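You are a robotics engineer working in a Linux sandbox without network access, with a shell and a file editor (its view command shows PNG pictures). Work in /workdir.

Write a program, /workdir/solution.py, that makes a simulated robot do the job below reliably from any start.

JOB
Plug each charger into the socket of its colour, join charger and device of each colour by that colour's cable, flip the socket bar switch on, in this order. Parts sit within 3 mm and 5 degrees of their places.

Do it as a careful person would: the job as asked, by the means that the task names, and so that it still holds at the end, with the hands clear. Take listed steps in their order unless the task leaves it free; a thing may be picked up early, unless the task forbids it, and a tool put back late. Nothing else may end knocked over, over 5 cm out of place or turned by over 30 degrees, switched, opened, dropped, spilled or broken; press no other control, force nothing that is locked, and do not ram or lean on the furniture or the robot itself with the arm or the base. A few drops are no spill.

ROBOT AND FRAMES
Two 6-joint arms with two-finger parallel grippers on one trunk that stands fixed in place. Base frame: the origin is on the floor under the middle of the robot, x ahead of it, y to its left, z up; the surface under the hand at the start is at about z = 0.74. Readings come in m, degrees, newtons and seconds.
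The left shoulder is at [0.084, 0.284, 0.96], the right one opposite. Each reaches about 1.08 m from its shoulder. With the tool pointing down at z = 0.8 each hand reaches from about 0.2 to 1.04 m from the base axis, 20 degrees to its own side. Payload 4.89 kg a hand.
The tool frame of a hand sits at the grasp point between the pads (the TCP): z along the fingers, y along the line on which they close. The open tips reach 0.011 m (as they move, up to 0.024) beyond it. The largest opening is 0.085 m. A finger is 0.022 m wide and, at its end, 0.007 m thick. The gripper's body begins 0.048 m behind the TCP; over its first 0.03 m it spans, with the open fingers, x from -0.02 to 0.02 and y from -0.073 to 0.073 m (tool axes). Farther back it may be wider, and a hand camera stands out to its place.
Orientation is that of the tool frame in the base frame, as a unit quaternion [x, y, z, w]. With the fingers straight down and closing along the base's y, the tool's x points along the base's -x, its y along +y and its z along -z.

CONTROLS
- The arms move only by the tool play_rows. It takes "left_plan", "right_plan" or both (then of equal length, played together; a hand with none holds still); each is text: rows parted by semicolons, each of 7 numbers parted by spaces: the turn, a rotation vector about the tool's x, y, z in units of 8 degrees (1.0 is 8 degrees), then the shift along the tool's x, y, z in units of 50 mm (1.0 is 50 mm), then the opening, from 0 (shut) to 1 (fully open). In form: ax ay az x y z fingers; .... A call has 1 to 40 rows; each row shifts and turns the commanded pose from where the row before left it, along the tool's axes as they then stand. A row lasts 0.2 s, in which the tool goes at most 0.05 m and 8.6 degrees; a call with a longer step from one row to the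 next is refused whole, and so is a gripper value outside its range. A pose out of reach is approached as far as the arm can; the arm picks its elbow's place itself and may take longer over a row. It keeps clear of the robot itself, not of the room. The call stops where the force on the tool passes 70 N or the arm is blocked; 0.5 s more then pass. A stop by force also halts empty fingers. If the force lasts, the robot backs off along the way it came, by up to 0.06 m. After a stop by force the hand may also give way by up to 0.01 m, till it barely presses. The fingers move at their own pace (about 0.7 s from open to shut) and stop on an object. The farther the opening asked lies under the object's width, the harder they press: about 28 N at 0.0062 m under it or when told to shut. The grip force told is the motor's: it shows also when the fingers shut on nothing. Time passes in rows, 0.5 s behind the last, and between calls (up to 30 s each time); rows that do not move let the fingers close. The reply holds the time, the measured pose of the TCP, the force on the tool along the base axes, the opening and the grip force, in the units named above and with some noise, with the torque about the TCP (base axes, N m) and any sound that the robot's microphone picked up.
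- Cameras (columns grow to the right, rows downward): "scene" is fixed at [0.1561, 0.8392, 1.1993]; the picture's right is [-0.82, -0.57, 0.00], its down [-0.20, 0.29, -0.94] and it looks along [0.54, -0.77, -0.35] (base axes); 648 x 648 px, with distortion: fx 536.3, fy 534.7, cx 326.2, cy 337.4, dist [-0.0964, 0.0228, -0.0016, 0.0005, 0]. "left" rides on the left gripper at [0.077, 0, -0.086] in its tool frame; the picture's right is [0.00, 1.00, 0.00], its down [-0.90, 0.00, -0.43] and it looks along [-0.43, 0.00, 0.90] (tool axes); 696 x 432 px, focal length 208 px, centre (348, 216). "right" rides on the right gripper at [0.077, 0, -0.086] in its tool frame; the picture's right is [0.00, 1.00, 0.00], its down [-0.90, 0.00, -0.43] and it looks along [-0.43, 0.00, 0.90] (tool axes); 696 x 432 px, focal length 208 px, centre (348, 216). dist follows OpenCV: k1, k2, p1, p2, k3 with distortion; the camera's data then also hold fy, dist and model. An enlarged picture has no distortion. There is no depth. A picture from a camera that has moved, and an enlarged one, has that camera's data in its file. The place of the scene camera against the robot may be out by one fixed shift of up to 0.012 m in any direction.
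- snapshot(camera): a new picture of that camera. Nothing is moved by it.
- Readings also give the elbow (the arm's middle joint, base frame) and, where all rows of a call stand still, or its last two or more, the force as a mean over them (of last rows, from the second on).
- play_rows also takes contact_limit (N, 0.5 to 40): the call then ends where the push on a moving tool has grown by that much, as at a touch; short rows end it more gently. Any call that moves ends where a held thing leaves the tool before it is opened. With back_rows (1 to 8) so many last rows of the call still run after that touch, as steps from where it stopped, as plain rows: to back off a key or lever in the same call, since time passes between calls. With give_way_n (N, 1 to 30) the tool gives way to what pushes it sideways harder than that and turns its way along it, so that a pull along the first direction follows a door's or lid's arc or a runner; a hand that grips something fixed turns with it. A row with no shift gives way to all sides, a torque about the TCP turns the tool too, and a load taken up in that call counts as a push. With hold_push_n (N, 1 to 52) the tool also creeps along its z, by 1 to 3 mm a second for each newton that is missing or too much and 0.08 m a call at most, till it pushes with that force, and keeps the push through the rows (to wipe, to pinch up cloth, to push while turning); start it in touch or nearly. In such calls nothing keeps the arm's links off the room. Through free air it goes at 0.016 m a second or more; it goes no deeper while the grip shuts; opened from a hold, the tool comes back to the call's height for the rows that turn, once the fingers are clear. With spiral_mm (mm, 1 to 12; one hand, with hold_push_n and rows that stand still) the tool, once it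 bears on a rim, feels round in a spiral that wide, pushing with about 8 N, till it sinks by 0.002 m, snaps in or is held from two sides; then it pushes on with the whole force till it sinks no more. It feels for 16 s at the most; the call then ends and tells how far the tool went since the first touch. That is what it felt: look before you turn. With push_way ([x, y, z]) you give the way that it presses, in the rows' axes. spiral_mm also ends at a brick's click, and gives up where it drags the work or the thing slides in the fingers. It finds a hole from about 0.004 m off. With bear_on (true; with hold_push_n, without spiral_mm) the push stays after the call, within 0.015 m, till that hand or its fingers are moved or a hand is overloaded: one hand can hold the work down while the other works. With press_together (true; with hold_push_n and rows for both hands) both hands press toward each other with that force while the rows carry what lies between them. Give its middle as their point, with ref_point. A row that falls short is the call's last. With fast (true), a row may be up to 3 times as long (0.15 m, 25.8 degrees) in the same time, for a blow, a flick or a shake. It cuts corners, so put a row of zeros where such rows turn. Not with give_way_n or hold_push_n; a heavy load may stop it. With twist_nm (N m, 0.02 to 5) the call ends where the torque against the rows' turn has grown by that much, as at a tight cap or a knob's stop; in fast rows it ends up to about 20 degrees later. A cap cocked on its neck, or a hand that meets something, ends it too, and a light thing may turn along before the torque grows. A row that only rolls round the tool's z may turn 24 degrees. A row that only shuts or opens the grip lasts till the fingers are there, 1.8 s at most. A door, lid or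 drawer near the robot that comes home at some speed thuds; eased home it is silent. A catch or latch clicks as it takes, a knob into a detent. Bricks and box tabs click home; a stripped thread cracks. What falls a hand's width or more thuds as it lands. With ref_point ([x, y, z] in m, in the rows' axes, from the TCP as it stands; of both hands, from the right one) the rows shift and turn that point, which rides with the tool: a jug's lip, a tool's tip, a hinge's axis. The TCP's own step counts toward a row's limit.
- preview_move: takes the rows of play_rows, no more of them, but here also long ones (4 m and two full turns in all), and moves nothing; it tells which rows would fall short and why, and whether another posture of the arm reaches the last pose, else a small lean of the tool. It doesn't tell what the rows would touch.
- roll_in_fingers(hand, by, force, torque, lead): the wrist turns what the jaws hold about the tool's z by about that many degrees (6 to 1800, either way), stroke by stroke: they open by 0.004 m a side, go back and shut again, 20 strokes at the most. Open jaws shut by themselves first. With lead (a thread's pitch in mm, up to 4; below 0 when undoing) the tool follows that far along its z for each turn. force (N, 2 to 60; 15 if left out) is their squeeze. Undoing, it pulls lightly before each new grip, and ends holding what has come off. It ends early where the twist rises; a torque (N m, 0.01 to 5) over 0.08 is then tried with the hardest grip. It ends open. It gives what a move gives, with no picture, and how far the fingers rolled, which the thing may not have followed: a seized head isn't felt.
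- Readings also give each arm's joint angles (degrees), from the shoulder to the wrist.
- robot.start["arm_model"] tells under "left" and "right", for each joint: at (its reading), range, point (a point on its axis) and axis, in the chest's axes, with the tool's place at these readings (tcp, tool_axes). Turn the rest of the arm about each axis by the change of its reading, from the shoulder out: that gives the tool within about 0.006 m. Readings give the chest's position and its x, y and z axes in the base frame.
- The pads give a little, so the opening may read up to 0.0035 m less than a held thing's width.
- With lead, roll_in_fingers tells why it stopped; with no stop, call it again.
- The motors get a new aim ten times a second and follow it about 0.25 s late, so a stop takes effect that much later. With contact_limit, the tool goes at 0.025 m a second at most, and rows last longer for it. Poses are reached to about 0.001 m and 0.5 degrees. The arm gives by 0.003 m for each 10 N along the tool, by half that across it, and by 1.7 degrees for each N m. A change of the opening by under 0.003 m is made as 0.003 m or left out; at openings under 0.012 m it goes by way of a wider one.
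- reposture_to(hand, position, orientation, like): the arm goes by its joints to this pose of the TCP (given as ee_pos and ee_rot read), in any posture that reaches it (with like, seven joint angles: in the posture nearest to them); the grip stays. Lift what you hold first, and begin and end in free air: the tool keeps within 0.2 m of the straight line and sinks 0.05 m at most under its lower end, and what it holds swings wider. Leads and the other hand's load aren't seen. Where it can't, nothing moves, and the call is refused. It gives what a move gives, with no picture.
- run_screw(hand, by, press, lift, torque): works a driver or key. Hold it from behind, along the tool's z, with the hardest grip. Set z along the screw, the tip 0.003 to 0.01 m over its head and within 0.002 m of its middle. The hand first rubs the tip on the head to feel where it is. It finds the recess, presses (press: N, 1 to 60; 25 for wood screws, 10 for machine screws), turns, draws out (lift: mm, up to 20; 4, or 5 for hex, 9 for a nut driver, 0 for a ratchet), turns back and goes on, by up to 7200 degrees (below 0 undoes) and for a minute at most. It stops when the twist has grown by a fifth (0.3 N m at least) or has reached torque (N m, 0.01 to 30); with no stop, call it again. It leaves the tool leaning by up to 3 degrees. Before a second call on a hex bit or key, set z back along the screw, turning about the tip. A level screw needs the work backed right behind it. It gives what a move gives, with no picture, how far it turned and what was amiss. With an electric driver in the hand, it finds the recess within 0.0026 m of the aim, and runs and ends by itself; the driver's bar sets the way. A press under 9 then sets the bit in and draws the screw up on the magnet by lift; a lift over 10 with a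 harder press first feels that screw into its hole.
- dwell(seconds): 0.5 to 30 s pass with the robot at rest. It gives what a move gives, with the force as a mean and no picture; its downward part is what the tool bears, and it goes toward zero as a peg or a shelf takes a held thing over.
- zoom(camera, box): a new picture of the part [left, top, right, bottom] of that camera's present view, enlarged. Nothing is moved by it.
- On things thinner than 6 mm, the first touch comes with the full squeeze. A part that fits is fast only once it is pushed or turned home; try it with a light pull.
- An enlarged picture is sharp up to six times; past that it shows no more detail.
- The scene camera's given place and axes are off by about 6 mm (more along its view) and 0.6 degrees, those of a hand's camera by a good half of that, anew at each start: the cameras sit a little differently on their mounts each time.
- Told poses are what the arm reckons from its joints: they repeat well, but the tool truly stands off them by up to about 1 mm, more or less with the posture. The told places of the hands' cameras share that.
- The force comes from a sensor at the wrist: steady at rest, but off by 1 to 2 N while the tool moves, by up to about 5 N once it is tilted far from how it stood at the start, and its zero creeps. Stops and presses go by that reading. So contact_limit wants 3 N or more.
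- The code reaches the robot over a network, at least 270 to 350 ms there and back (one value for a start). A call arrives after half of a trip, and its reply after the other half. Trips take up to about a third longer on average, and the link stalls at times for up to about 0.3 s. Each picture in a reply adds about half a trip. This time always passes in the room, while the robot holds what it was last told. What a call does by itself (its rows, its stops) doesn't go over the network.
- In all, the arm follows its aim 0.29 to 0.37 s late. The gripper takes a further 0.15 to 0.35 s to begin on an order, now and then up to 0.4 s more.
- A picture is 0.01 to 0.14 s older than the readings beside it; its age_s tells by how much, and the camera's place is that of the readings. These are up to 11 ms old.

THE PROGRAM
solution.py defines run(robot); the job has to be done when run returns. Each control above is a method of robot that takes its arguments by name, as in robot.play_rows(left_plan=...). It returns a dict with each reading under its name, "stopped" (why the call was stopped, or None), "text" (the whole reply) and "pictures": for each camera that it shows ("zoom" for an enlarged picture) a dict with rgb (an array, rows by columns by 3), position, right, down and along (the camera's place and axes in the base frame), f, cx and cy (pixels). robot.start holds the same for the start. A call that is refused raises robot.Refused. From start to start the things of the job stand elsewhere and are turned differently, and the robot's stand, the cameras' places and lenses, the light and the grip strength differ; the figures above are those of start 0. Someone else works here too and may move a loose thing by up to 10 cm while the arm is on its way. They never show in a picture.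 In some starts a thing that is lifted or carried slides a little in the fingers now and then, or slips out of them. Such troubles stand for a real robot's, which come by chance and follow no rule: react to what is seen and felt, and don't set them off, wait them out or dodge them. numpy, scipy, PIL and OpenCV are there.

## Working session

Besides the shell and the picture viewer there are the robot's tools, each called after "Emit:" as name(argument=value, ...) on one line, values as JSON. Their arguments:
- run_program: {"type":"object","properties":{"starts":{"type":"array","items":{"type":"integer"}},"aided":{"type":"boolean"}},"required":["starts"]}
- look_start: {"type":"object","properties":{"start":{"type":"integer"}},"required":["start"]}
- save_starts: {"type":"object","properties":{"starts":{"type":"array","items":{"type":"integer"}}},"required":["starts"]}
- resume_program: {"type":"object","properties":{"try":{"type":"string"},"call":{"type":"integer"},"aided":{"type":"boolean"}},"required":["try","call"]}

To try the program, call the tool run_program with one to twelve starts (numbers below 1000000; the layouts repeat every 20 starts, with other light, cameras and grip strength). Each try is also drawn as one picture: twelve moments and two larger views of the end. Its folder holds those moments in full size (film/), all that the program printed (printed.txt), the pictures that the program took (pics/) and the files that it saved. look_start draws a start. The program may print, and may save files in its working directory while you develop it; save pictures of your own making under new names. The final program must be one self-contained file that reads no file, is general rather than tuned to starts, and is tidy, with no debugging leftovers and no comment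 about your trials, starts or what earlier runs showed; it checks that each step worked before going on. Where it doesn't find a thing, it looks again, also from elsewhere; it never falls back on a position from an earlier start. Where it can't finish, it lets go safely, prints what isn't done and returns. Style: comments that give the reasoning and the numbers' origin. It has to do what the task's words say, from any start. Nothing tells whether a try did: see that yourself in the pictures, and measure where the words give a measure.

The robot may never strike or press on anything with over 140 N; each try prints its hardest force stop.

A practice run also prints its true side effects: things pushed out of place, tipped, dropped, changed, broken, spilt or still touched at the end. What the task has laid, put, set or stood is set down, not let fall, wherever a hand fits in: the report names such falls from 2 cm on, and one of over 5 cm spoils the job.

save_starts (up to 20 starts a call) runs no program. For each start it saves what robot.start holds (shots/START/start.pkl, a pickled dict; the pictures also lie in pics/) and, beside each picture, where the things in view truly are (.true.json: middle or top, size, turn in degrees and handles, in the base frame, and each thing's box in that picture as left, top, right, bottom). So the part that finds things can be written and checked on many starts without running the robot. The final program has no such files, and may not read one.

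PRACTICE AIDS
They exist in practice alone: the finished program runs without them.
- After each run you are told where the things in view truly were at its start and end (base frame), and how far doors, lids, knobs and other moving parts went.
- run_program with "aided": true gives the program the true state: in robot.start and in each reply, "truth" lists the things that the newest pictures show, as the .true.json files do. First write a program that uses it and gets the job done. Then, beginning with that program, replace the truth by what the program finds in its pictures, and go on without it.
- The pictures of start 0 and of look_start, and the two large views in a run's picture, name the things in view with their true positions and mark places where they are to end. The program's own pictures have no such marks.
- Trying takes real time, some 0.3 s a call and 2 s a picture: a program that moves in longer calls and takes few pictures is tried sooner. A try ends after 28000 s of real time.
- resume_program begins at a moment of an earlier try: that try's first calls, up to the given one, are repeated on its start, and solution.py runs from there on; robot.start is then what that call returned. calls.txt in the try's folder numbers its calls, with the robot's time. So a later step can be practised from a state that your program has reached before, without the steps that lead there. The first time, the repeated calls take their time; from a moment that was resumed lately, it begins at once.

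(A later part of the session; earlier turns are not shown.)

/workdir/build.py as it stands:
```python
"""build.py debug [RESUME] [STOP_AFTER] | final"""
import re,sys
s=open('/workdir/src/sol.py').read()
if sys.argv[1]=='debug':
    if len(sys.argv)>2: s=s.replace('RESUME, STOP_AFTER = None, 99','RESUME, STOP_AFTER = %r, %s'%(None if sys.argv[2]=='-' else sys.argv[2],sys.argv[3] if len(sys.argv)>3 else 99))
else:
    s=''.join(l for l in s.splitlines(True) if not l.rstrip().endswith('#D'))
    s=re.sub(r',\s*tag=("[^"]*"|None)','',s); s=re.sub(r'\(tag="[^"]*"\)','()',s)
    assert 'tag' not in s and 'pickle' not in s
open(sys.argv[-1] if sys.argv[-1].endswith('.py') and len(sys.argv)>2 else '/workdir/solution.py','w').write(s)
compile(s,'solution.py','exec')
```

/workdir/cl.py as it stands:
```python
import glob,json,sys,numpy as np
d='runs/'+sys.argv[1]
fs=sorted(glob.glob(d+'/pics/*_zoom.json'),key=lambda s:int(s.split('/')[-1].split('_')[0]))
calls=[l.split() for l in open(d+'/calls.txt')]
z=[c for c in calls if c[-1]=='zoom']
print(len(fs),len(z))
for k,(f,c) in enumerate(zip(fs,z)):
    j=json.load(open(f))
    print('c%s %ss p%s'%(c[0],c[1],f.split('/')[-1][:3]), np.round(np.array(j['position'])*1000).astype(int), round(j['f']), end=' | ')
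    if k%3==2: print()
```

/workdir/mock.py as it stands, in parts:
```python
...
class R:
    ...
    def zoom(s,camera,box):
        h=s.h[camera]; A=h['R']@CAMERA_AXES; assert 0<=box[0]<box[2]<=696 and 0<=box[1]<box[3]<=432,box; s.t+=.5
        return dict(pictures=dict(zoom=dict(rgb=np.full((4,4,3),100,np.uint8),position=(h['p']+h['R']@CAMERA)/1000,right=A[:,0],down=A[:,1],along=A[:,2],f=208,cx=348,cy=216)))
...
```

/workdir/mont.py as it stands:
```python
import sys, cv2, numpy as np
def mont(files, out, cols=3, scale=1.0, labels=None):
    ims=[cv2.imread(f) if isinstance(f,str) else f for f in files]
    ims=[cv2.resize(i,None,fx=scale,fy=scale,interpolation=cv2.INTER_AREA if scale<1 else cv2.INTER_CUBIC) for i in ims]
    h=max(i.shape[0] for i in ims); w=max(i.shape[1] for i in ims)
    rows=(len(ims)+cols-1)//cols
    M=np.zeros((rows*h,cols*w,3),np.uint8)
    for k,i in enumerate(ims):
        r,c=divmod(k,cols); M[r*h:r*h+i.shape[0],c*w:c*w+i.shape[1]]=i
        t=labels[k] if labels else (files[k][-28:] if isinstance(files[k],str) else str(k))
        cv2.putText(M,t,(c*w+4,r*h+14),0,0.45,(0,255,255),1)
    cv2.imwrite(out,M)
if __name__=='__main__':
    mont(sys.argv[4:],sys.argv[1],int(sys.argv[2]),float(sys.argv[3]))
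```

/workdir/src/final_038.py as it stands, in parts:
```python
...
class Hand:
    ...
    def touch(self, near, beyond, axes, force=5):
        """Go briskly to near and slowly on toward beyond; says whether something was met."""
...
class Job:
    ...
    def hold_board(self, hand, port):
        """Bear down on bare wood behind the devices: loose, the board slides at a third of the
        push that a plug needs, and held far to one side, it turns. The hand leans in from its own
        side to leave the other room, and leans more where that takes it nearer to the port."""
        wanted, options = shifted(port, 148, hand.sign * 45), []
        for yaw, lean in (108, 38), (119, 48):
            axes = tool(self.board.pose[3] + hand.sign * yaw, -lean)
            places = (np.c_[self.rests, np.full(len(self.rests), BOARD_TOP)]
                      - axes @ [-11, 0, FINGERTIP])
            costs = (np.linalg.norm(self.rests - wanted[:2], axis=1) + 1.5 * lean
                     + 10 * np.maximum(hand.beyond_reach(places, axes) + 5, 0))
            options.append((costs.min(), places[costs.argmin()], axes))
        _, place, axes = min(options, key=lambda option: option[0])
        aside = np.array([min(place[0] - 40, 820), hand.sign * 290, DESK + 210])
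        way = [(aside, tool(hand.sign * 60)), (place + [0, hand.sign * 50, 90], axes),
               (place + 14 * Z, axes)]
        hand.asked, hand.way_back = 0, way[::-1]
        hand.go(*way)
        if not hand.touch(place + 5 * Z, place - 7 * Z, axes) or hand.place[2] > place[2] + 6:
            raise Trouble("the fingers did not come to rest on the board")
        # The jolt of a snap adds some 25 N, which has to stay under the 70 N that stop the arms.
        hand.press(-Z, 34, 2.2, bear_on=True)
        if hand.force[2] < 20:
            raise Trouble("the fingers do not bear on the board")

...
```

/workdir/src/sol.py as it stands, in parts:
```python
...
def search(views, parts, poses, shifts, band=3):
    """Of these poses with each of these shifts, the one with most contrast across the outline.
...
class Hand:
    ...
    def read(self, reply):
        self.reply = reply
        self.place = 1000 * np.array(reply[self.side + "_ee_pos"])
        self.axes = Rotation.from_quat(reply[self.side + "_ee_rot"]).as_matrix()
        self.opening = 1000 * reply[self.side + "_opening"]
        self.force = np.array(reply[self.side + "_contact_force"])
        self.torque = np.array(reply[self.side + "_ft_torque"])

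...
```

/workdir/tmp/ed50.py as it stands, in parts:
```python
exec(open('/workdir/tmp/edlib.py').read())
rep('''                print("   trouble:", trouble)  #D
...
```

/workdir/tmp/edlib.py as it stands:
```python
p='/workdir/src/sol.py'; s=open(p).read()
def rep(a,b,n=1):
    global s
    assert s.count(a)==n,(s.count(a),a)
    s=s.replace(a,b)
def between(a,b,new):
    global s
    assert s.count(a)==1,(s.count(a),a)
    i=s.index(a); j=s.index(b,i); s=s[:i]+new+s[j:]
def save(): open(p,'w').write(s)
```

```bash
cd /workdir && python3 - <<'E'
import glob,cv2
from mont import mont
fs=[];lb=[]
for d in sorted(glob.glob('runs/038_start*')):
    z=sorted(glob.glob(d+'/pics/*_zoom.png'),key=lambda s:int(s.split('/')[-1].split('_')[0]))
    fs+= [z[-3],z[-1]]; lb+=[d[-3:]+' before',d[-3:]+' after']
mont(fs,'tmp/sw_a.png',6,0.42,lb)
E
for s in 307 311 303; do echo == $s; python3 cl.py 038_start$s | sed -n 10,19p; done; echo == 319; python3 cl.py 038_start319 | sed -n 16,32p
```

```text
== 307
c52 86.7s p065 [684 382 924] 1231 | c54 88.8s p067 [684 441 924] 1227 | c56 92.9s p070 [ 542  201 1143] 358 | 
c58 99.0s p073 [618 329 963] 445 | c60 101.4s p075 [633 390 959] 642 | c65 110.8s p081 [629 411 898] 517 | 
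c69 117.0s p086 [685 411 878] 517 | c79 141.4s p099 [ 541  200 1140] 358 | c81 146.2s p102 [600 252 962] 449 | 
c83 148.7s p104 [615 310 958] 642 | c88 157.8s p110 [630 258 896] 510 | c92 164.0s p114 [687 258 878] 508 | 
c102 190.9s p127 [ 542  201 1142] 358 | c104 196.1s p129 [526 349 965] 443 | c106 198.5s p131 [538 409 963] 641 | 
c113 212.5s p140 [ 543  200 1142] 358 | c115 217.7s p142 [598 329 963] 434 | c117 220.1s p144 [613 386 963] 620 | 
c122 230.6s p150 [629 184 898] 514 | c126 236.8s p154 [683 183 878] 514 | c136 268.3s p166 [ 540  201 1140] 358 | 
c138 272.3s p169 [509 271 965] 445 | c140 274.8s p171 [523 332 958] 641 | c145 285.0s p176 [630 335 897] 512 | 
c149 291.2s p181 [685 334 877] 511 | c159 316.1s p192 [573  29 907] 1248 | c161 318.2s p194 [573  91 908] 1248 | 
c163 323.1s p197 [685  65 925] 927 | c165 325.9s p199 [624  68 917] 1248 | c171 339.3s p205 [568  58 898] 1248 | 
== 311
c52 85.7s p065 [734 385 924] 1248 | c54 87.7s p067 [732 444 924] 1248 | c56 91.7s p070 [ 595  228 1142] 358 | 
c58 96.3s p072 [642 335 963] 512 | c60 98.6s p075 [648 396 962] 731 | c65 108.1s p081 [680 414 898] 542 | 
c69 113.9s p086 [735 414 881] 542 | c79 135.5s p099 [ 593  229 1141] 358 | c81 141.3s p101 [636 259 961] 514 | 
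c83 143.6s p104 [641 318 960] 728 | c89 153.2s p111 [ 596  229 1142] 358 | c91 158.3s p113 [638 303 963] 538 | 
c93 160.8s p115 [638 362 962] 766 | c98 170.4s p121 [679 261 897] 542 | c102 176.2s p126 [739 262 883] 538 | 
c112 199.6s p138 [ 592  231 1140] 358 | c114 203.8s p141 [547 343 967] 514 | c116 206.2s p143 [553 405 964] 731 | 
c121 217.8s p149 [679 187 898] 544 | c125 223.6s p153 [738 186 882] 542 | c135 248.2s p165 [ 592  230 1140] 358 | 
c137 252.7s p167 [539 266 961] 517 | c139 255.1s p170 [546 325 963] 735 | c144 265.3s p175 [678 339 898] 545 | 
c148 271.1s p180 [734 338 880] 544 | c158 295.2s p191 [623  32 907] 1248 | c160 297.3s p193 [621  93 909] 1248 | 
c162 301.9s p196 [736  67 926] 953 | c164 304.7s p198 [673  73 918] 1248 | c170 317.2s p204 [618  58 896] 1248 | 
== 303
c52 88.0s p065 [684 333 924] 1248 | c54 90.1s p067 [684 393 924] 1248 | c56 94.0s p070 [ 546  173 1142] 358 | 
c58 99.0s p073 [580 201 961] 603 | c60 101.4s p075 [579 262 960] 857 | c66 111.1s p082 [ 546  174 1142] 358 | 
c68 115.6s p085 [ 414  372 1142] 358 | c70 118.8s p088 [579 281 961] 606 | c72 121.2s p090 [578 341 961] 856 | 
c81 148.1s p103 [571 422 938] 466 | c83 150.5s p105 [591 478 937] 666 | c88 160.9s p111 [628 364 895] 603 | 
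c92 166.7s p116 [685 364 879] 603 | c102 188.4s p128 [ 542  175 1139] 358 | c104 193.1s p130 [568 226 962] 551 | 
c106 195.6s p132 [561 284 961] 791 | c111 205.0s p138 [628 211 897] 603 | c115 211.0s p143 [686 213 881] 603 | 
c125 233.4s p154 [ 542  176 1139] 358 | c127 238.2s p157 [484 198 965] 603 | c129 240.6s p159 [483 259 961] 852 | 
c134 250.6s p164 [628 286 896] 603 | c138 256.5s p169 [682 287 878] 603 | c148 281.3s p180 [ 541  174 1138] 358 | 
c150 285.9s p183 [484 278 965] 601 | c152 288.3s p185 [482 339 963] 856 | c157 298.5s p190 [630 135 897] 603 | 
c161 304.3s p195 [687 135 880] 603 | c171 328.1s p206 [571 -16 905] 1248 | c173 330.1s p208 [572  43 905] 1248 | 
== 319
c127 240.5s p155 [516 304 964] 579 | c129 242.9s p157 [514 366 962] 825 | c134 253.5s p163 [627 183 897] 576 | 
c138 259.6s p167 [682 182 878] 576 | c148 281.4s p178 [568  31 906] 1248 | c150 283.5s p180 [568  91 907] 1248 | 
c152 288.2s p183 [682  64 924] 999 | c154 290.8s p185 [620  69 917] 1248 | c160 303.2s p191 [564  57 898] 1248 | 
c173 340.9s p207 [ 512 -132 1143] 358 | c176 350.7s p210 [568  32 908] 1248 | c178 352.8s p212 [568  91 909] 1248 | 
c180 356.2s p214 [556  15 925] 823 | c182 358.7s p216 [543  72 920] 1231 | c188 369.0s p223 [564  57 898] 1248 | 
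c194 384.4s p230 [591  59 885] 1152 | c207 418.6s p244 [570 -64 907] 1248 | c209 420.7s p247 [571  -5 907] 1248 | 
c211 425.6s p249 [ 599 -306  925] 956 | c213 428.2s p251 [ 540 -305  923] 1248 | c219 440.9s p257 [568 -36 898] 1248 | 
c225 456.4s p264 [594 -36 896] 1089 | c236 482.6s p276 [ 572 -163  909] 1248 | c238 484.7s p278 [ 572 -102  909] 1248 | 
c240 489.8s p280 [599  66 926] 946 | c242 492.6s p283 [538  68 919] 1248 | c248 505.5s p289 [ 565 -130  898] 1248 | 
c254 521.2s p296 [ 593 -131  883] 1081 | c266 551.8s p309 [622 230 910] 1248 | c268 553.9s p311 [624 290 911] 1248 | 
c270 558.7s p313 [558  65 926] 1010 | c272 561.1s p315 [497  68 920] 1248 | c278 574.2s p321 [620 260 898] 1248 | 
c281 578.0s p324 [648 260 890] 1231 | c286 586.4s p330 [651 261 890] 1231 | c295 603.5s p339 [623 382 910] 1248 | 
c297 605.6s p341 [625 441 911] 1248 | c299 610.4s p343 [641  66 925] 1006 | c301 612.7s p345 [581  67 919] 1248 | 
c307 625.8s p352 [620 412 897] 1248 | c310 629.5s p355 [648 412 888] 1231 | c319 647.0s p364 [624 305 910] 1248 | 
c321 649.3s p367 [624 365 910] 1248 | c323 654.3s p369 [ 557 -303  926] 1006 | c325 656.8s p371 [ 497 -291  924] 1248 | 
c334 677.1s p380 [619 336 898] 1248 | c337 680.9s p383 [649 336 889] 1231 | c342 689.1s p389 [651 336 889] 1248 | 
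c353 727.8s p401 [ 568 -258  908] 1248 | c355 730.1s p403 [ 569 -198  908] 1248 | c357 734.8s p405 [ 683 -304  926] 946 | 
```

View /workdir/tmp/sw_a.png

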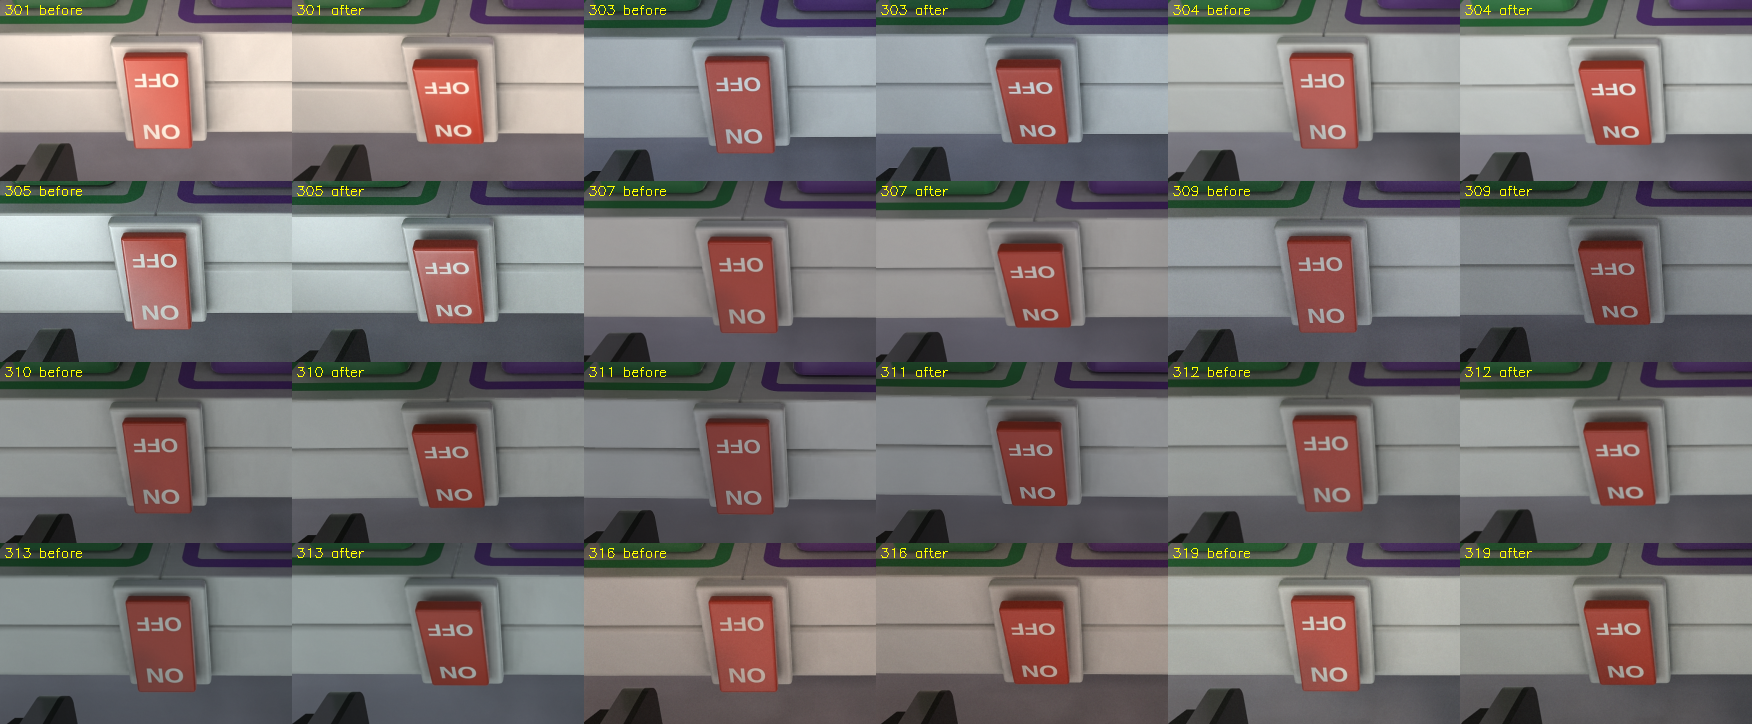

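```bash
cd /workdir && R=runs/038_start; python3 mont.py tmp/re.png 4 0.62 ${R}307/pics/127_zoom.png ${R}307/pics/131_zoom.png ${R}307/pics/140_zoom.png ${R}307/pics/144_zoom.png ${R}311/pics/099_zoom.png ${R}311/pics/104_zoom.png ${R}311/pics/111_zoom.png ${R}311/pics/115_zoom.png ${R}303/pics/070_zoom.png ${R}303/pics/075_zoom.png ${R}303/pics/082_zoom.png ${R}303/pics/090_zoom.png ${R}319/pics/026_zoom.png ${R}319/pics/191_zoom.png ${R}319/pics/207_zoom.png ${R}319/pics/214_zoom.png; sed -n 160,194p runs/038_start319/calls.txt | tr '\n' ';'; ls runs/038_start319/film
```

```text
160 303.2 s zoom;161 305.0 s play_rows;162 306.8 s play_rows;163 312.8 s play_rows;164 314.4 s play_rows;165 318.1 s play_rows;166 321.7 s play_rows;167 324.1 s play_rows;168 330.2 s play_rows;169 332.2 s play_rows;170 334.0 s play_rows;171 337.3 s play_rows;172 340.5 s play_rows;173 340.9 s zoom;174 346.6 s play_rows;175 350.4 s play_rows;176 350.7 s zoom;177 352.5 s play_rows;178 352.8 s zoom;179 355.8 s play_rows;180 356.2 s zoom;181 358.3 s play_rows;182 358.7 s zoom;183 360.7 s play_rows;184 363.3 s play_rows;185 364.7 s play_rows;186 366.3 s play_rows;187 368.6 s play_rows;188 369.0 s zoom;189 370.9 s play_rows;190 372.6 s play_rows;191 378.6 s play_rows;192 380.9 s play_rows;193 384.0 s play_rows;194 384.4 s zoom;00_0s.png
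01_42s.png
02_70s.png
03_110s.png
04_162s.png
05_211s.png
06_303s.png
07_379s.png
08_521s.png
09_724s.png
10_806s.png
11_913s.png
```

View /workdir/tmp/re.png

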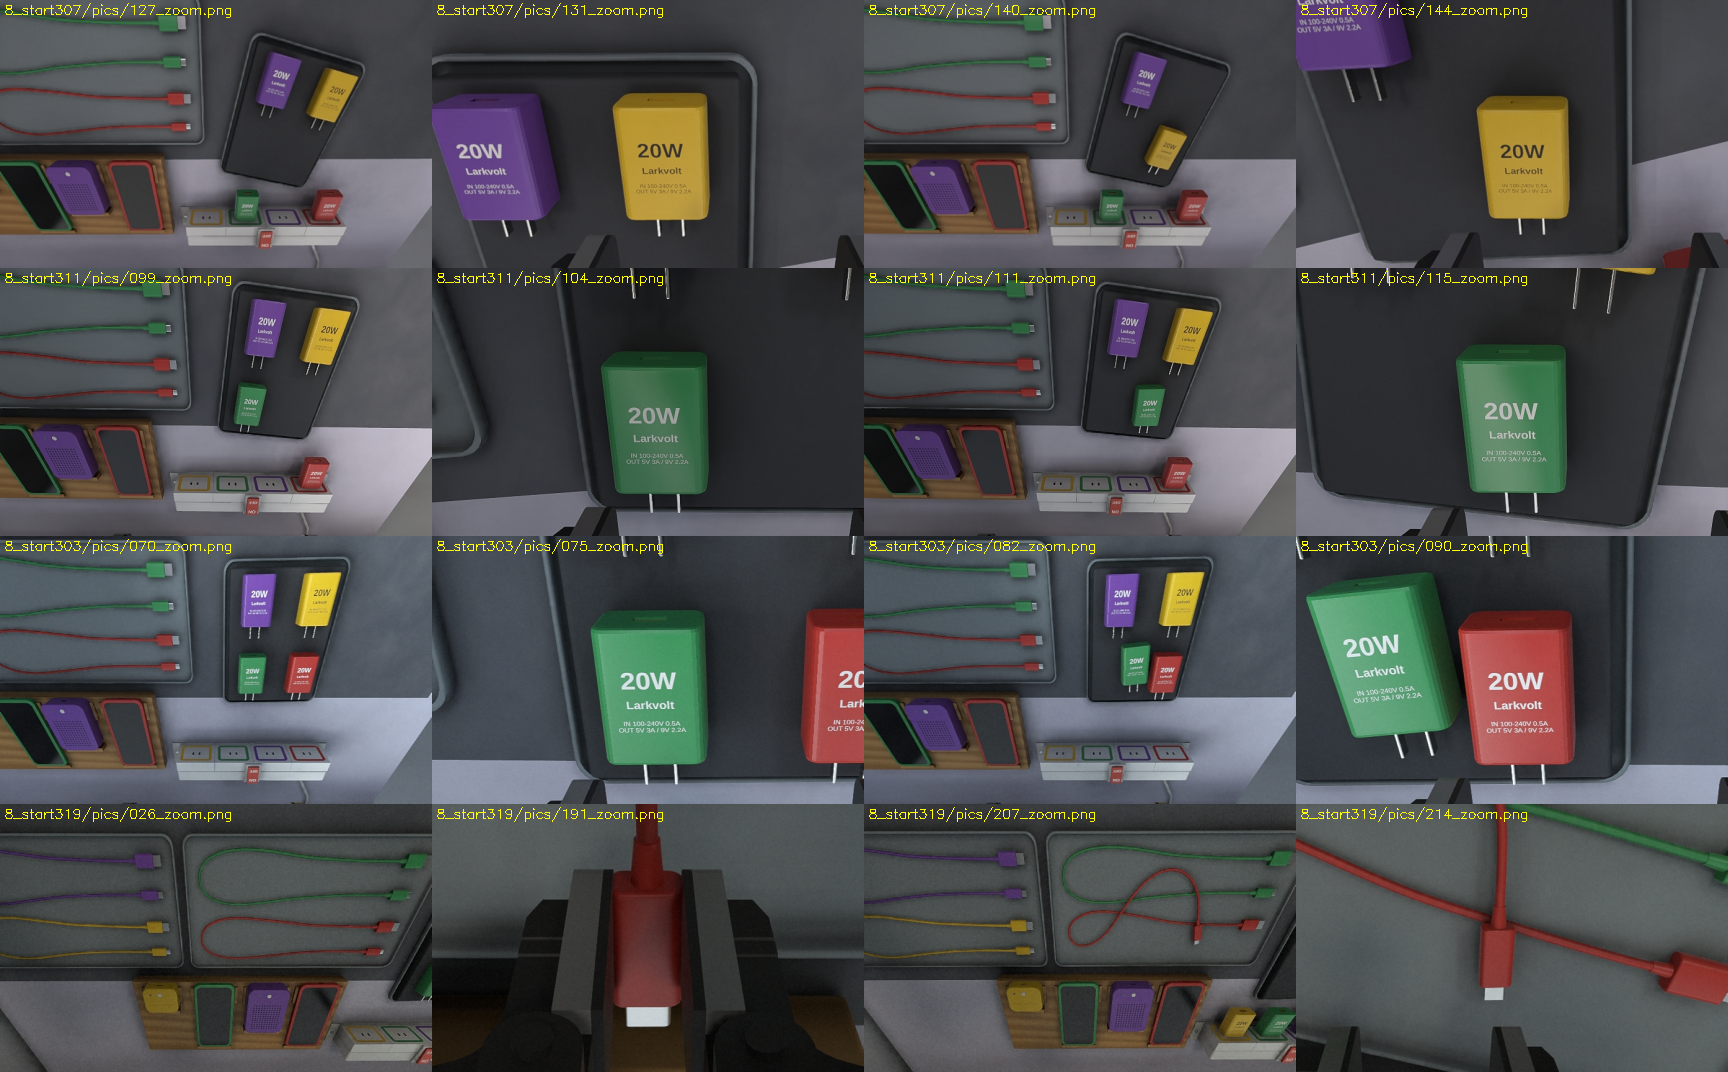

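```bash
cd /workdir && cat > solution.py <<'E'
import numpy as np, cv2
def run(robot):
    s = robot.start
    print(s.get("text", "")[:1200])
    r = robot.dwell(seconds=1.0)
    print(r["left_ee_pos"], r["left_contact_force"], r["left_ft_torque"])
    p = robot.snapshot(camera="left")["pictures"]["left"]; cv2.imwrite("l.png", p["rgb"][..., ::-1])
    p = robot.zoom(camera="scene", box=[250, 330, 430, 470])["pictures"]["zoom"]; cv2.imwrite("s.png", p["rgb"][..., ::-1])
E
```

```text
(no output)
```

Emit:
resume_program(try="038_start319", call=164)

```text
start 319: the program ran to its end; ended at 318 s after 3 calls; force stops 0; side effects: red lead c is still touched; picture: runs/039_start319/film.png
truly, at the start (base frame, m): red charger middle [0.698, 0.342, 0.775], turned -178.0 degrees; green charger middle [0.7, 0.262, 0.775], turned -178.0 degrees; yellow charger middle [0.603, 0.339, 0.775], turned -178.0 degrees; purple charger middle [0.605, 0.259, 0.775], turned -178.0 degrees; red cable middle [0.634, -0.02, 0.746]; red wide plug middle [0.614, 0.144, 0.748], turned 91.0 degrees; red small plug middle [0.654, 0.143, 0.748], turned 88.0 degrees; green cable middle [0.55, -0.02, 0.746]; green wide plug middle [0.53, 0.144, 0.748], turned 91.0 degrees; green small plug middle [0.57, 0.143, 0.748], turned 87.0 degrees; yellow cable middle [0.634, -0.39, 0.746]; yellow wide plug middle [0.614, -0.226, 0.748], turned 91.0 degrees; yellow small plug middle [0.654, -0.227, 0.748], turned 89.0 degrees; purple cable middle [0.55, -0.39, 0.746]; purple wide plug middle [0.53, -0.226, 0.748], turned 91.0 degrees; purple small plug middle [0.57, -0.227, 0.748], turned 89.0 degrees
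truly, at the end (base frame, m): red charger middle [0.795, 0.412, 0.782], turned 35.0 degrees; green charger middle [0.795, 0.26, 0.782], turned -45.0 degrees; yellow charger middle [0.795, 0.184, 0.781], turned -30.0 degrees; purple charger middle [0.795, 0.336, 0.782], turned 61.0 degrees; red cable middle [0.612, -0.026, 0.751]; red wide plug middle [0.614, 0.144, 0.748], turned 91.0 degrees; red small plug middle [0.672, 0.057, 0.775], turned -162.0 degrees; green cable middle [0.55, -0.02, 0.746]; green wide plug middle [0.53, 0.144, 0.748], turned 88.0 degrees; green small plug middle [0.57, 0.143, 0.748], turned 73.0 degrees; yellow cable middle [0.634, -0.39, 0.746]; yellow wide plug middle [0.614, -0.226, 0.748], turned 91.0 degrees; yellow small plug middle [0.654, -0.227, 0.748], turned 89.0 degrees; purple cable middle [0.55, -0.39, 0.746]; purple wide plug middle [0.53, -0.226, 0.748], turned 91.0 degrees; purple small plug middle [0.57, -0.227, 0.748], turned 89.0 degrees
t: 314.4
left_ee_pos: [0.6696, 0.0575, 0.7962]
left_ee_rot: [0.004, 1.0, -0.003, -0.011]
left_contact_force: [0.7, 0.3, -0.3]
left_ft_torque: [-0.06, 0.06, -0.01]
left_opening: 0.0126
left_finger_force: 25.4
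left_joint angles: [19.6, 42.3, 0.0, 84.3, 125.5, 89.2, 19.1]
left_elbow: [0.3269, 0.3169, 1.274]
right_ee_pos: [0.8471, 0.005, 0.7999]
right_ee_rot: [0.765, 0.556, 0.264, -0.19]
right_contact_force: [3.3, 0.1, -0.3]
right_ft_torque: [-0.05, 0.38, 0.26]
right_opening: 0.0
right_finger_force: 21.5
right_joint angles: [11.2, 59.3, 0.0, 65.3, 145.5, 57.6, 125.4]
right_elbow: [0.4171, -0.3419, 1.1771]
right joints allow a turn about the tool's z of: [50.0, -300.0]
chest position: [-0.0, -0.0001, 0.9599]
chest axes: [[1.0, 0.0, 0.0], [0.0, 1.0, 0.0], [0.0, 0.0, 1.0]]
stopped in row 4 (right hand): the force on the tool changed by as much as was asked; the commanded pose now lies on the row's line, as far along as the tool got
[0.6696, 0.0575, 0.7962] [0.6, 0.3, -0.5] [-0.06, 0.04, -0.01]
```

Emit:
resume_program(try="038_start319", call=192)

```text
start 319: the program ran to its end; ended at 384 s after 3 calls; force stops 0; side effects: red lead c is still touched; picture: runs/040_start319/film.png
truly, at the start (base frame, m): red charger middle [0.698, 0.342, 0.775], turned -178.0 degrees; green charger middle [0.7, 0.262, 0.775], turned -178.0 degrees; yellow charger middle [0.603, 0.339, 0.775], turned -178.0 degrees; purple charger middle [0.605, 0.259, 0.775], turned -178.0 degrees; red cable middle [0.634, -0.02, 0.746]; red wide plug middle [0.614, 0.144, 0.748], turned 91.0 degrees; red small plug middle [0.654, 0.143, 0.748], turned 88.0 degrees; green cable middle [0.55, -0.02, 0.746]; green wide plug middle [0.53, 0.144, 0.748], turned 91.0 degrees; green small plug middle [0.57, 0.143, 0.748], turned 87.0 degrees; yellow cable middle [0.634, -0.39, 0.746]; yellow wide plug middle [0.614, -0.226, 0.748], turned 91.0 degrees; yellow small plug middle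 [0.654, -0.227, 0.748], turned 89.0 degrees; purple cable middle [0.55, -0.39, 0.746]; purple wide plug middle [0.53, -0.226, 0.748], turned 91.0 degrees; purple small plug middle [0.57, -0.227, 0.748], turned 89.0 degrees
truly, at the end (base frame, m): red charger middle [0.795, 0.412, 0.782], turned 35.0 degrees; green charger middle [0.795, 0.26, 0.782], turned -45.0 degrees; yellow charger middle [0.795, 0.184, 0.781], turned -30.0 degrees; purple charger middle [0.795, 0.336, 0.782], turned 61.0 degrees; red cable middle [0.609, -0.024, 0.751]; red wide plug middle [0.614, 0.144, 0.748], turned 94.0 degrees; red small plug middle [0.672, 0.058, 0.776], turned -128.0 degrees; green cable middle [0.55, -0.02, 0.746]; green wide plug middle [0.53, 0.144, 0.748], turned 90.0 degrees; green small plug middle [0.57, 0.143, 0.748], turned 89.0 degrees; yellow cable middle [0.634, -0.39, 0.746]; yellow wide plug middle [0.614, -0.226, 0.748], turned 91.0 degrees; yellow small plug middle [0.654, -0.227, 0.748], turned 89.0 degrees; purple cable middle [0.55, -0.39, 0.746]; purple wide plug middle [0.53, -0.226, 0.748], turned 91.0 degrees; purple small plug middle [0.57, -0.227, 0.748], turned 89.0 degrees
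t: 380.9
left_ee_pos: [0.6686, 0.0584, 0.7972]
left_ee_rot: [0.008, 1.0, -0.001, -0.011]
left_contact_force: [1.0, 0.0, 0.0]
left_ft_torque: [0.01, 0.12, -0.01]
left_opening: 0.0126
left_finger_force: 25.4
left_joint angles: [19.6, 42.1, 0.0, 84.5, 125.4, 89.4, 18.8]
left_elbow: [0.3259, 0.3179, 1.275]
right_ee_pos: [0.8462, 0.0035, 0.7984]
right_ee_rot: [0.765, 0.556, 0.263, -0.19]
right_contact_force: [2.2, -0.2, -0.7]
right_ft_torque: [0.03, 0.23, 0.19]
right_opening: 0.0
right_finger_force: 21.5
right_joint angles: [11.1, 59.2, 0.0, 65.6, 145.6, 57.5, 125.1]
right_elbow: [0.4171, -0.3429, 1.1781]
right joints allow a turn about the tool's z of: [50.0, -300.0]
chest position: [-0.0, -0.0001, 0.9599]
chest axes: [[1.0, 0.0, 0.0], [0.0, 1.0, 0.0], [0.0, 0.0, 1.0]]
stopped in row 7 (right hand): the force on the tool changed by as much as was asked; the commanded pose now lies on the row's line, as far along as the tool got
[0.6686, 0.0584, 0.7972] [0.8, 0.0, -0.3] [0.01, 0.08, 0.0]
```

```bash
cd /workdir && cp src/final_038.py solution.py && md5sum solution.py && python3 mont.py tmp/re.png 2 1 runs/039_start319/l.png runs/039_start319/s.png runs/040_start319/l.png runs/040_start319/s.png
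```

```text
7591cc2d2d2e5f626ad8a04919f47bcf  solution.py
```

View /workdir/tmp/re.png

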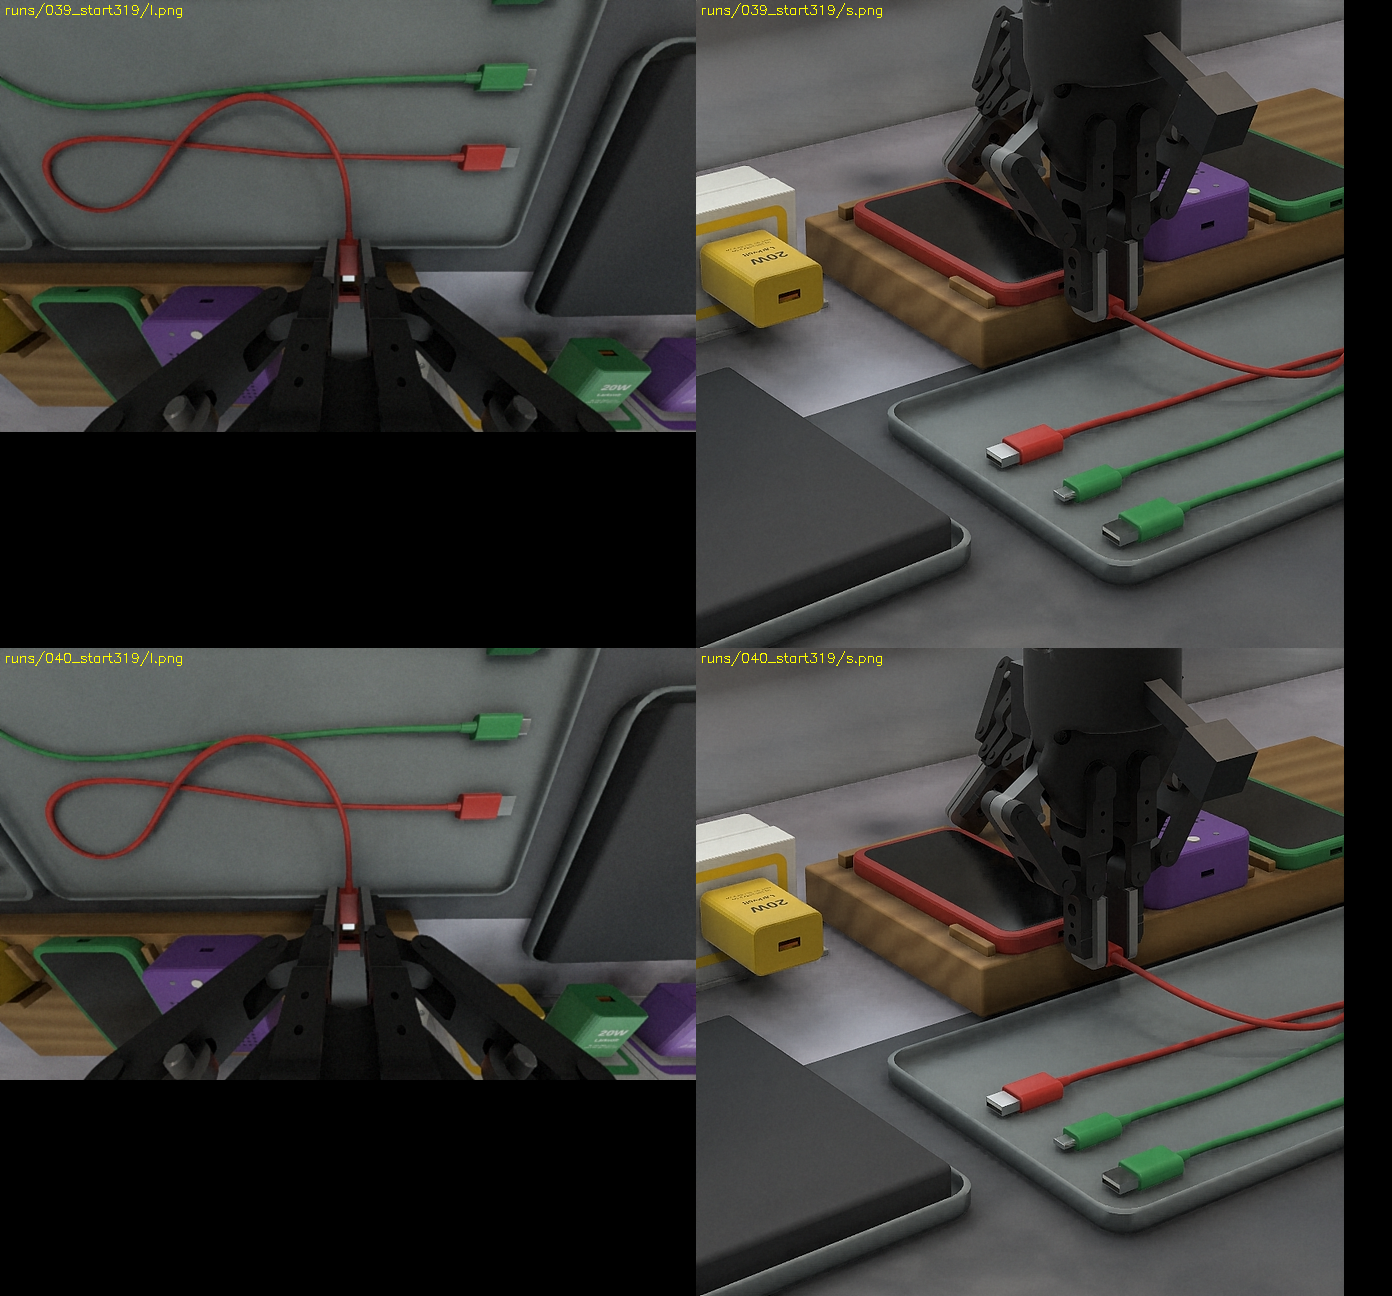

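```bash
cd /workdir && grep -n "def hold_board" -A34 src/sol.py | grep -n "#D"; grep -h -i "hold\|board" runs/029_start*/printed.txt | head -40; cat lm.py | head -30
```

```text
14:1244-        print("   rest", place)  #D
board Area(pose=array([785.4, -86.8, 768. ,  -2.1,   0. ,   0. ]), half=array([ 92.3, 195.5])) [715.7  60.3 778.   -2.1   0.    0. ] [ 704.5 -227.6  778.    -2.1    0.     0. ] [ 709.3 -131.8  778.    -2.1    0.     0. ] [712.6 -35.7 778.   -2.1   0.    0. ] 6243
   l t 126.4 [771.9 411.2 794.7] [ 0.2 -1.   0. ] F [-7.7  0.   2.9] o 40.0 {'hold_push_n': 9} []
   l t 130.1 [778.8 410.9 794.4] [ 0.3 -0.6 -0.1] F [ 0.7 -0.3  0.1] o 40.0 {'hold_push_n': 9, 'spiral_mm': 2} ['the left tool went since the first touch: [0.0067, -0.0001, -0.0003]', 'stopped in row 2 (left hand): it sank and bears again, or is held from two sides; the commanded pose is now the measured one']
   l t 133.3 [787.2 411.  794. ] [ 0.1 -1.5 -0.1] F [-26.4   0.5   3.8] o 40.0 {'hold_push_n': 28} ['heard: snap']
   l t 171.9 [771.3 258.7 793.3] [-0.1 -1.   0.2] F [-8.8  0.1  1.3] o 40.0 {'hold_push_n': 9} []
   l t 186.3 [781.8 259.6 796.6] [-0.7 -1.8 -0.1] F [-1.4  0.5 -0.4] o 40.0 {'hold_push_n': 9, 'spiral_mm': 2} ['the left tool went since the first touch: [0.0107, 0.001, 0.003]', 'stopped in row 2 (left hand): it sank and bears again, or is held from two sides; the commanded pose is now the measured one']
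   l t 189.6 [787.2 259.2 796. ] [-0.3 -2.5 -0. ] F [-27.8   2.8   6.3] o 40.0 {'hold_push_n': 28} ['heard: snap']
   l t 230.1 [770.  183.6 793.6] [ 0.2 -0.6  0.1] F [-7.5  0.5  1.4] o 40.0 {'hold_push_n': 9} []
   l t 240.4 [780.4 182.9 796.1] [ 0.5 -0.8  1. ] F [-1.5 -0.3 -0.2] o 40.0 {'hold_push_n': 9, 'spiral_mm': 2} ['the left tool went since the first touch: [0.0105, -0.0007, 0.0024]', 'stopped in row 2 (left hand): it sank and bears again, or is held from two sides; the commanded pose is now the measured one']
   l t 243.7 [786.1 182.7 795.6] [ 0.2 -1.5  1. ] F [-28.2   3.    6.1] o 40.0 {'hold_push_n': 28} ['heard: snap']
   l t 281.4 [769.8 334.9 793.3] [-0.3 -0.7  0.1] F [-8.8 -0.1  1.4] o 40.0 {'hold_push_n': 9} []
   l t 291.3 [779.9 335.5 794.7] [-0.6 -0.5  0.2] F [-2.8  0.3  0.4] o 40.0 {'hold_push_n': 9, 'spiral_mm': 2} ['the left tool went since the first touch: [0.0103, 0.0006, 0.0015]', 'stopped in row 2 (left hand): it sank and bears again, or is held from two sides; the commanded pose is now the measured one']
   l t 294.6 [785.8 335.4 794.2] [-0.5 -1.1  0.1] F [-27.    0.9   5.8] o 40.0 {'hold_push_n': 28} ['heard: snap']
   r t 341.4 [858.   -4.1 795.8] [-109.5  -39.5    0.8] F [-7.7 -7.3 33.6] o 0.0 {'hold_push_n': 34, 'bear_on': True} []
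   l t 348.9 [693.9  57.9 796.4] [-2.3 -1.9  0.1] F [-6.9  0.9  3. ] o 12.4 {'hold_push_n': 9} ['holder [-6.3 -6.9 33.5] [858.6  -4.1 795.4]']
   l t 352.2 [699.9  57.2 796.3] [-2.3 -2.5  0.2] F [-18.9   3.    5.8] o 12.4 {'hold_push_n': 20} ['heard: snap', 'holder [-4.7 -7.1 32.3] [858.8  -4.2 795.3]']
   l t 412.2 [858.5   7.8 794.5] [105.5 -38.9  -0.4] F [-8.3  0.9 34.2] o 0.0 {'hold_push_n': 34, 'bear_on': True} []
   r t 419.2 [689.5 -36.7 806.4] [-2.5 -1.5 -0.1] F [-9.5 -0.2  4.7] o 12.4 {'hold_push_n': 9} ['holder [-7.3  0.8 33.7] [858.6   7.8 794.5]']
   r t 422.5 [696.4 -37.  806.6] [-2.4 -1.9 -0.4] F [-19.2  -1.9   6. ] o 12.4 {'hold_push_n': 20} ['heard: snap', 'holder [-6.   0.5 33.1] [858.6   7.8 794.5]']
   l t 479.1 [857.2 -76.8 794.3] [105.4 -38.9  -0.7] F [-7.4  1.1 34. ] o 0.0 {'hold_push_n': 34, 'bear_on': True} []
   r t 486.5 [ 687.3 -130.8  797.4] [-2.4 -1.6 -0.3] F [-9.4 -0.4  4.9] o 12.4 {'hold_push_n': 9} ['holder [-6.5  0.9 33.4] [857.2 -76.9 794.3]']
   r t 489.8 [ 687.7 -130.9  797.6] [-2.3 -2.1 -0.4] F [-20.3  -1.5   7. ] o 12.4 {'hold_push_n': 20} ['holder [-5.1  0.7 32.9] [857.4 -76.8 794.3]']
   r t 498.9 [ 688.6 -131.7  797. ] [-2.9 -0.8 -0.2] F [-8.5 -0.5  2.5] o 12.4 {'hold_push_n': 9} ['holder [-5.7  0.8 33.6] [857.5 -76.8 794.3]']
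   r t 502.1 [ 694.3 -132.   797. ] [-2.8 -1.3 -0.3] F [-19.1  -1.7   5.6] o 12.4 {'hold_push_n': 20} ['heard: snap', 'holder [-5.1  0.5 32.9] [857.5 -76.9 794.3]']
   l t 559.8 [732.7 259.8 803.2] [-0.3 -1.9  0.1] F [-10.4  -0.3   1.3] o 15.9 {'hold_push_n': 9} []
   l t 568.6 [736.4 259.5 801.3] [ 0.1 -1.8  0.2] F [-8.3 -0.6  2.6] o 15.9 {'hold_push_n': 9} []
   l t 571.9 [743.  259.2 801.3] [ 0.1 -2.6  0.2] F [-26.6   1.1   5. ] o 15.9 {'hold_push_n': 28} ['heard: snap']
   l t 614.2 [739.6 411.2 802.8] [-1.1 -2.6  0.1] F [-9.1 -0.2  4.2] o 15.9 {'hold_push_n': 9} []
   l t 617.5 [745.3 411.2 802.7] [-1.  -3.6 -0. ] F [-27.2   0.6   8.8] o 15.9 {'hold_push_n': 28} ['heard: snap']
   l t 667.8 [733.7 335.9 802. ] [-0.6 -1.8  0.1] F [-9.4  2.1  2.3] o 15.9 {'hold_push_n': 9} []
   l t 677.0 [737.6 335.6 802.8] [-1.1 -2.3  0.1] F [-7.8  0.3  3.3] o 15.9 {'hold_push_n': 9} []
   l t 680.2 [744.2 335.7 802.8] [-1.  -3.3  0.1] F [-28.6   0.    9.4] o 15.9 {'hold_push_n': 28} ['heard: snap']
   l t 738.4 [ 851.6 -185.4  794.3] [105.4 -39.   -0.5] F [-8.2  2.8 32.8] o 0.0 {'hold_push_n': 34, 'bear_on': True} []
   r t 745.3 [ 684.  -226.8  803.3] [-2.5 -0.7 -0.1] F [-8.  -0.5  3.8] o 12.4 {'hold_push_n': 9} ['holder [-7.3  2.  32.3] [ 851.6 -185.4  794.3]']
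   r t 748.6 [ 692.  -227.7  803.7] [-2.5 -1.3 -0.3] F [-17.3  -1.9   5.7] o 12.4 {'hold_push_n': 20} ['heard: snap', 'holder [-4.8  3.1 33.4] [ 853.3 -185.3  794.2]']
   l t 805.7 [732.1 183.7 802.2] [-0.5 -0.5 -0. ] F [-8.   0.2  1.4] o 15.9 {'hold_push_n': 9} []
   l t 814.8 [736.2 183.  801.2] [-0.3 -0.9  0.1] F [-7.8  2.8  3.1] o 15.9 {'hold_push_n': 9} []
   l t 818.0 [742.7 182.8 801.2] [-0.3 -1.8  0.2] F [-28.1   3.8   7.4] o 15.9 {'hold_push_n': 28} ['heard: snap']
board Area(pose=array([ 777.5, -134.5,  768. ,    0. ,    0. ,    0. ]), half=array([ 92., 196.])) [702.    9.4 778.    0.    0.    0. ] [ 702.  -278.5  778.     0.     0.     0. ] [ 704.  -182.6  778.     0.     0.     0. ] [703.  -86.1 778.    0.    0.    0. ] 6185
   l t 115.1 [771.7 209.4 792.4] [ 0.1 -1.3  0. ] F [-10.2   0.6   2.2] o 40.0 {'hold_push_n': 9} []
import sys,pickle,glob,cv2
from mont import mont
# lm.py dir tags|a:b cols scale
d=glob.glob('runs/'+sys.argv[1]+'*')[0]
L=pickle.load(open(d+'/log.pkl','rb'))
q=sys.argv[2]
if ':' in q: a,b=map(int,q.split(':')); K=range(a,min(b,len(L)))
elif q[0].isdigit(): K=list(map(int,q.split(',')))
else: K=[i for i,l in enumerate(L) if l['tag'] in q.split(',')]
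mont([L[k]['pic']['rgb'][...,::-1].copy() for k in K],sys.argv[5] if len(sys.argv)>5 else 'v/a.png',int(sys.argv[3]) if len(sys.argv)>3 else 3,float(sys.argv[4]) if len(sys.argv)>4 else .75,['%d %s'%(k,L[k]['tag']) for k in K])
```

```bash
cd /workdir && python3 - <<'E'
import glob,re,numpy as np
rows=[]
for f in sorted(glob.glob('runs/02[3-9]_start*/printed.txt')):
    L=open(f).read().splitlines()
    for i,l in enumerate(L):
        if l.startswith('   rest'):
            p=np.array(re.findall(r'-?\d+\.?\d*',l),float)
            t=[m for m in L[i+1:i+6] if 'contact_limit' in m]
            b=[m for m in L[i+1:i+6] if 'bear_on' in m]
            if not t: continue
            g=lambda m: np.array(re.findall(r'-?\d+\.?\d*',m.split('[')[1]),float)
            rows.append((f[5:17],t[0].split()[0],round(g(t[0])[2]-p[2],1), round(g(b[0])[2]-p[2],1) if b else None, re.search(r'F \[[^\]]*\]',t[0]).group()))
for s in 'lr':
    a=np.array([r[2] for r in rows if r[1]==s]); b=np.array([r[3] for r in rows if r[1]==s and r[3] is not None])
    print(s,len(a),'touch',np.percentile(a,[0,10,50,90,100]),'press',np.percentile(b,[0,10,50,90,100]))
print([r for r in rows if r[2]>4.5])
E
grep -h "come to rest" runs/02*/printed.txt runs/03*/printed.txt | wc -l
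```

```text
l 135 touch [0.5  1.3  1.9  2.36 3.  ] press [0.1 0.9 1.6 2.  2.7]
r 45 touch [1.   1.82 3.3  4.76 5.8 ] press [0.5  1.04 1.6  2.26 3.3 ]
[('023_start27/', 'r', np.float64(5.0), np.float64(2.2), 'F [1.6 0.3 1.3]'), ('024_start48/', 'r', np.float64(5.1), np.float64(2.1), 'F [-0.1 -0.8 -0.8]'), ('024_start55/', 'r', np.float64(4.7), np.float64(2.8), 'F [ 2.  -0.7  0.6]'), ('024_start56/', 'r', np.float64(4.7), np.float64(1.2), 'F [ 1.1 -0.6  1.1]'), ('027_start64/', 'r', np.float64(4.6), np.float64(2.3), 'F [-0.5  1.5  1.3]'), ('027_start79/', 'r', np.float64(5.7), np.float64(3.3), 'F [-0.8 -0.1 -0.4]'), ('029_start101', 'r', np.float64(4.8), np.float64(2.1), 'F [-0.7 -1.   0. ]'), ('029_start119', 'r', np.float64(5.8), np.float64(2.9), 'F [0.5 0.6 1.1]')]
1
```

```bash
cd /workdir && cat > tmp/ed51.py <<'E'
exec(open('/workdir/tmp/edlib.py').read())
rep('''        if not hand.touch(place + 5 * Z, place - 7 * Z, axes) or hand.place[2] > place[2] + 6:
''','''        # A touch may end a few mm early; on the flattest device it would end some 14 mm up.
        if not hand.touch(place + 5 * Z, place - 7 * Z, axes) or hand.place[2] > place[2] + 9:
''')
save()
E
python3 tmp/ed51.py && python3 build.py final && diff src/final_038.py solution.py; cp solution.py src/final_041.py; md5sum solution.py; awk 'length>100' solution.py | wc -l
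```

```text
1204c1204,1205
<         if not hand.touch(place + 5 * Z, place - 7 * Z, axes) or hand.place[2] > place[2] + 6:
---
>         # A touch may end a few mm early; on the flattest device it would end some 14 mm up.
>         if not hand.touch(place + 5 * Z, place - 7 * Z, axes) or hand.place[2] > place[2] + 9:
c89e1927d951f083ab54deba2de8ac3a  solution.py
0
```

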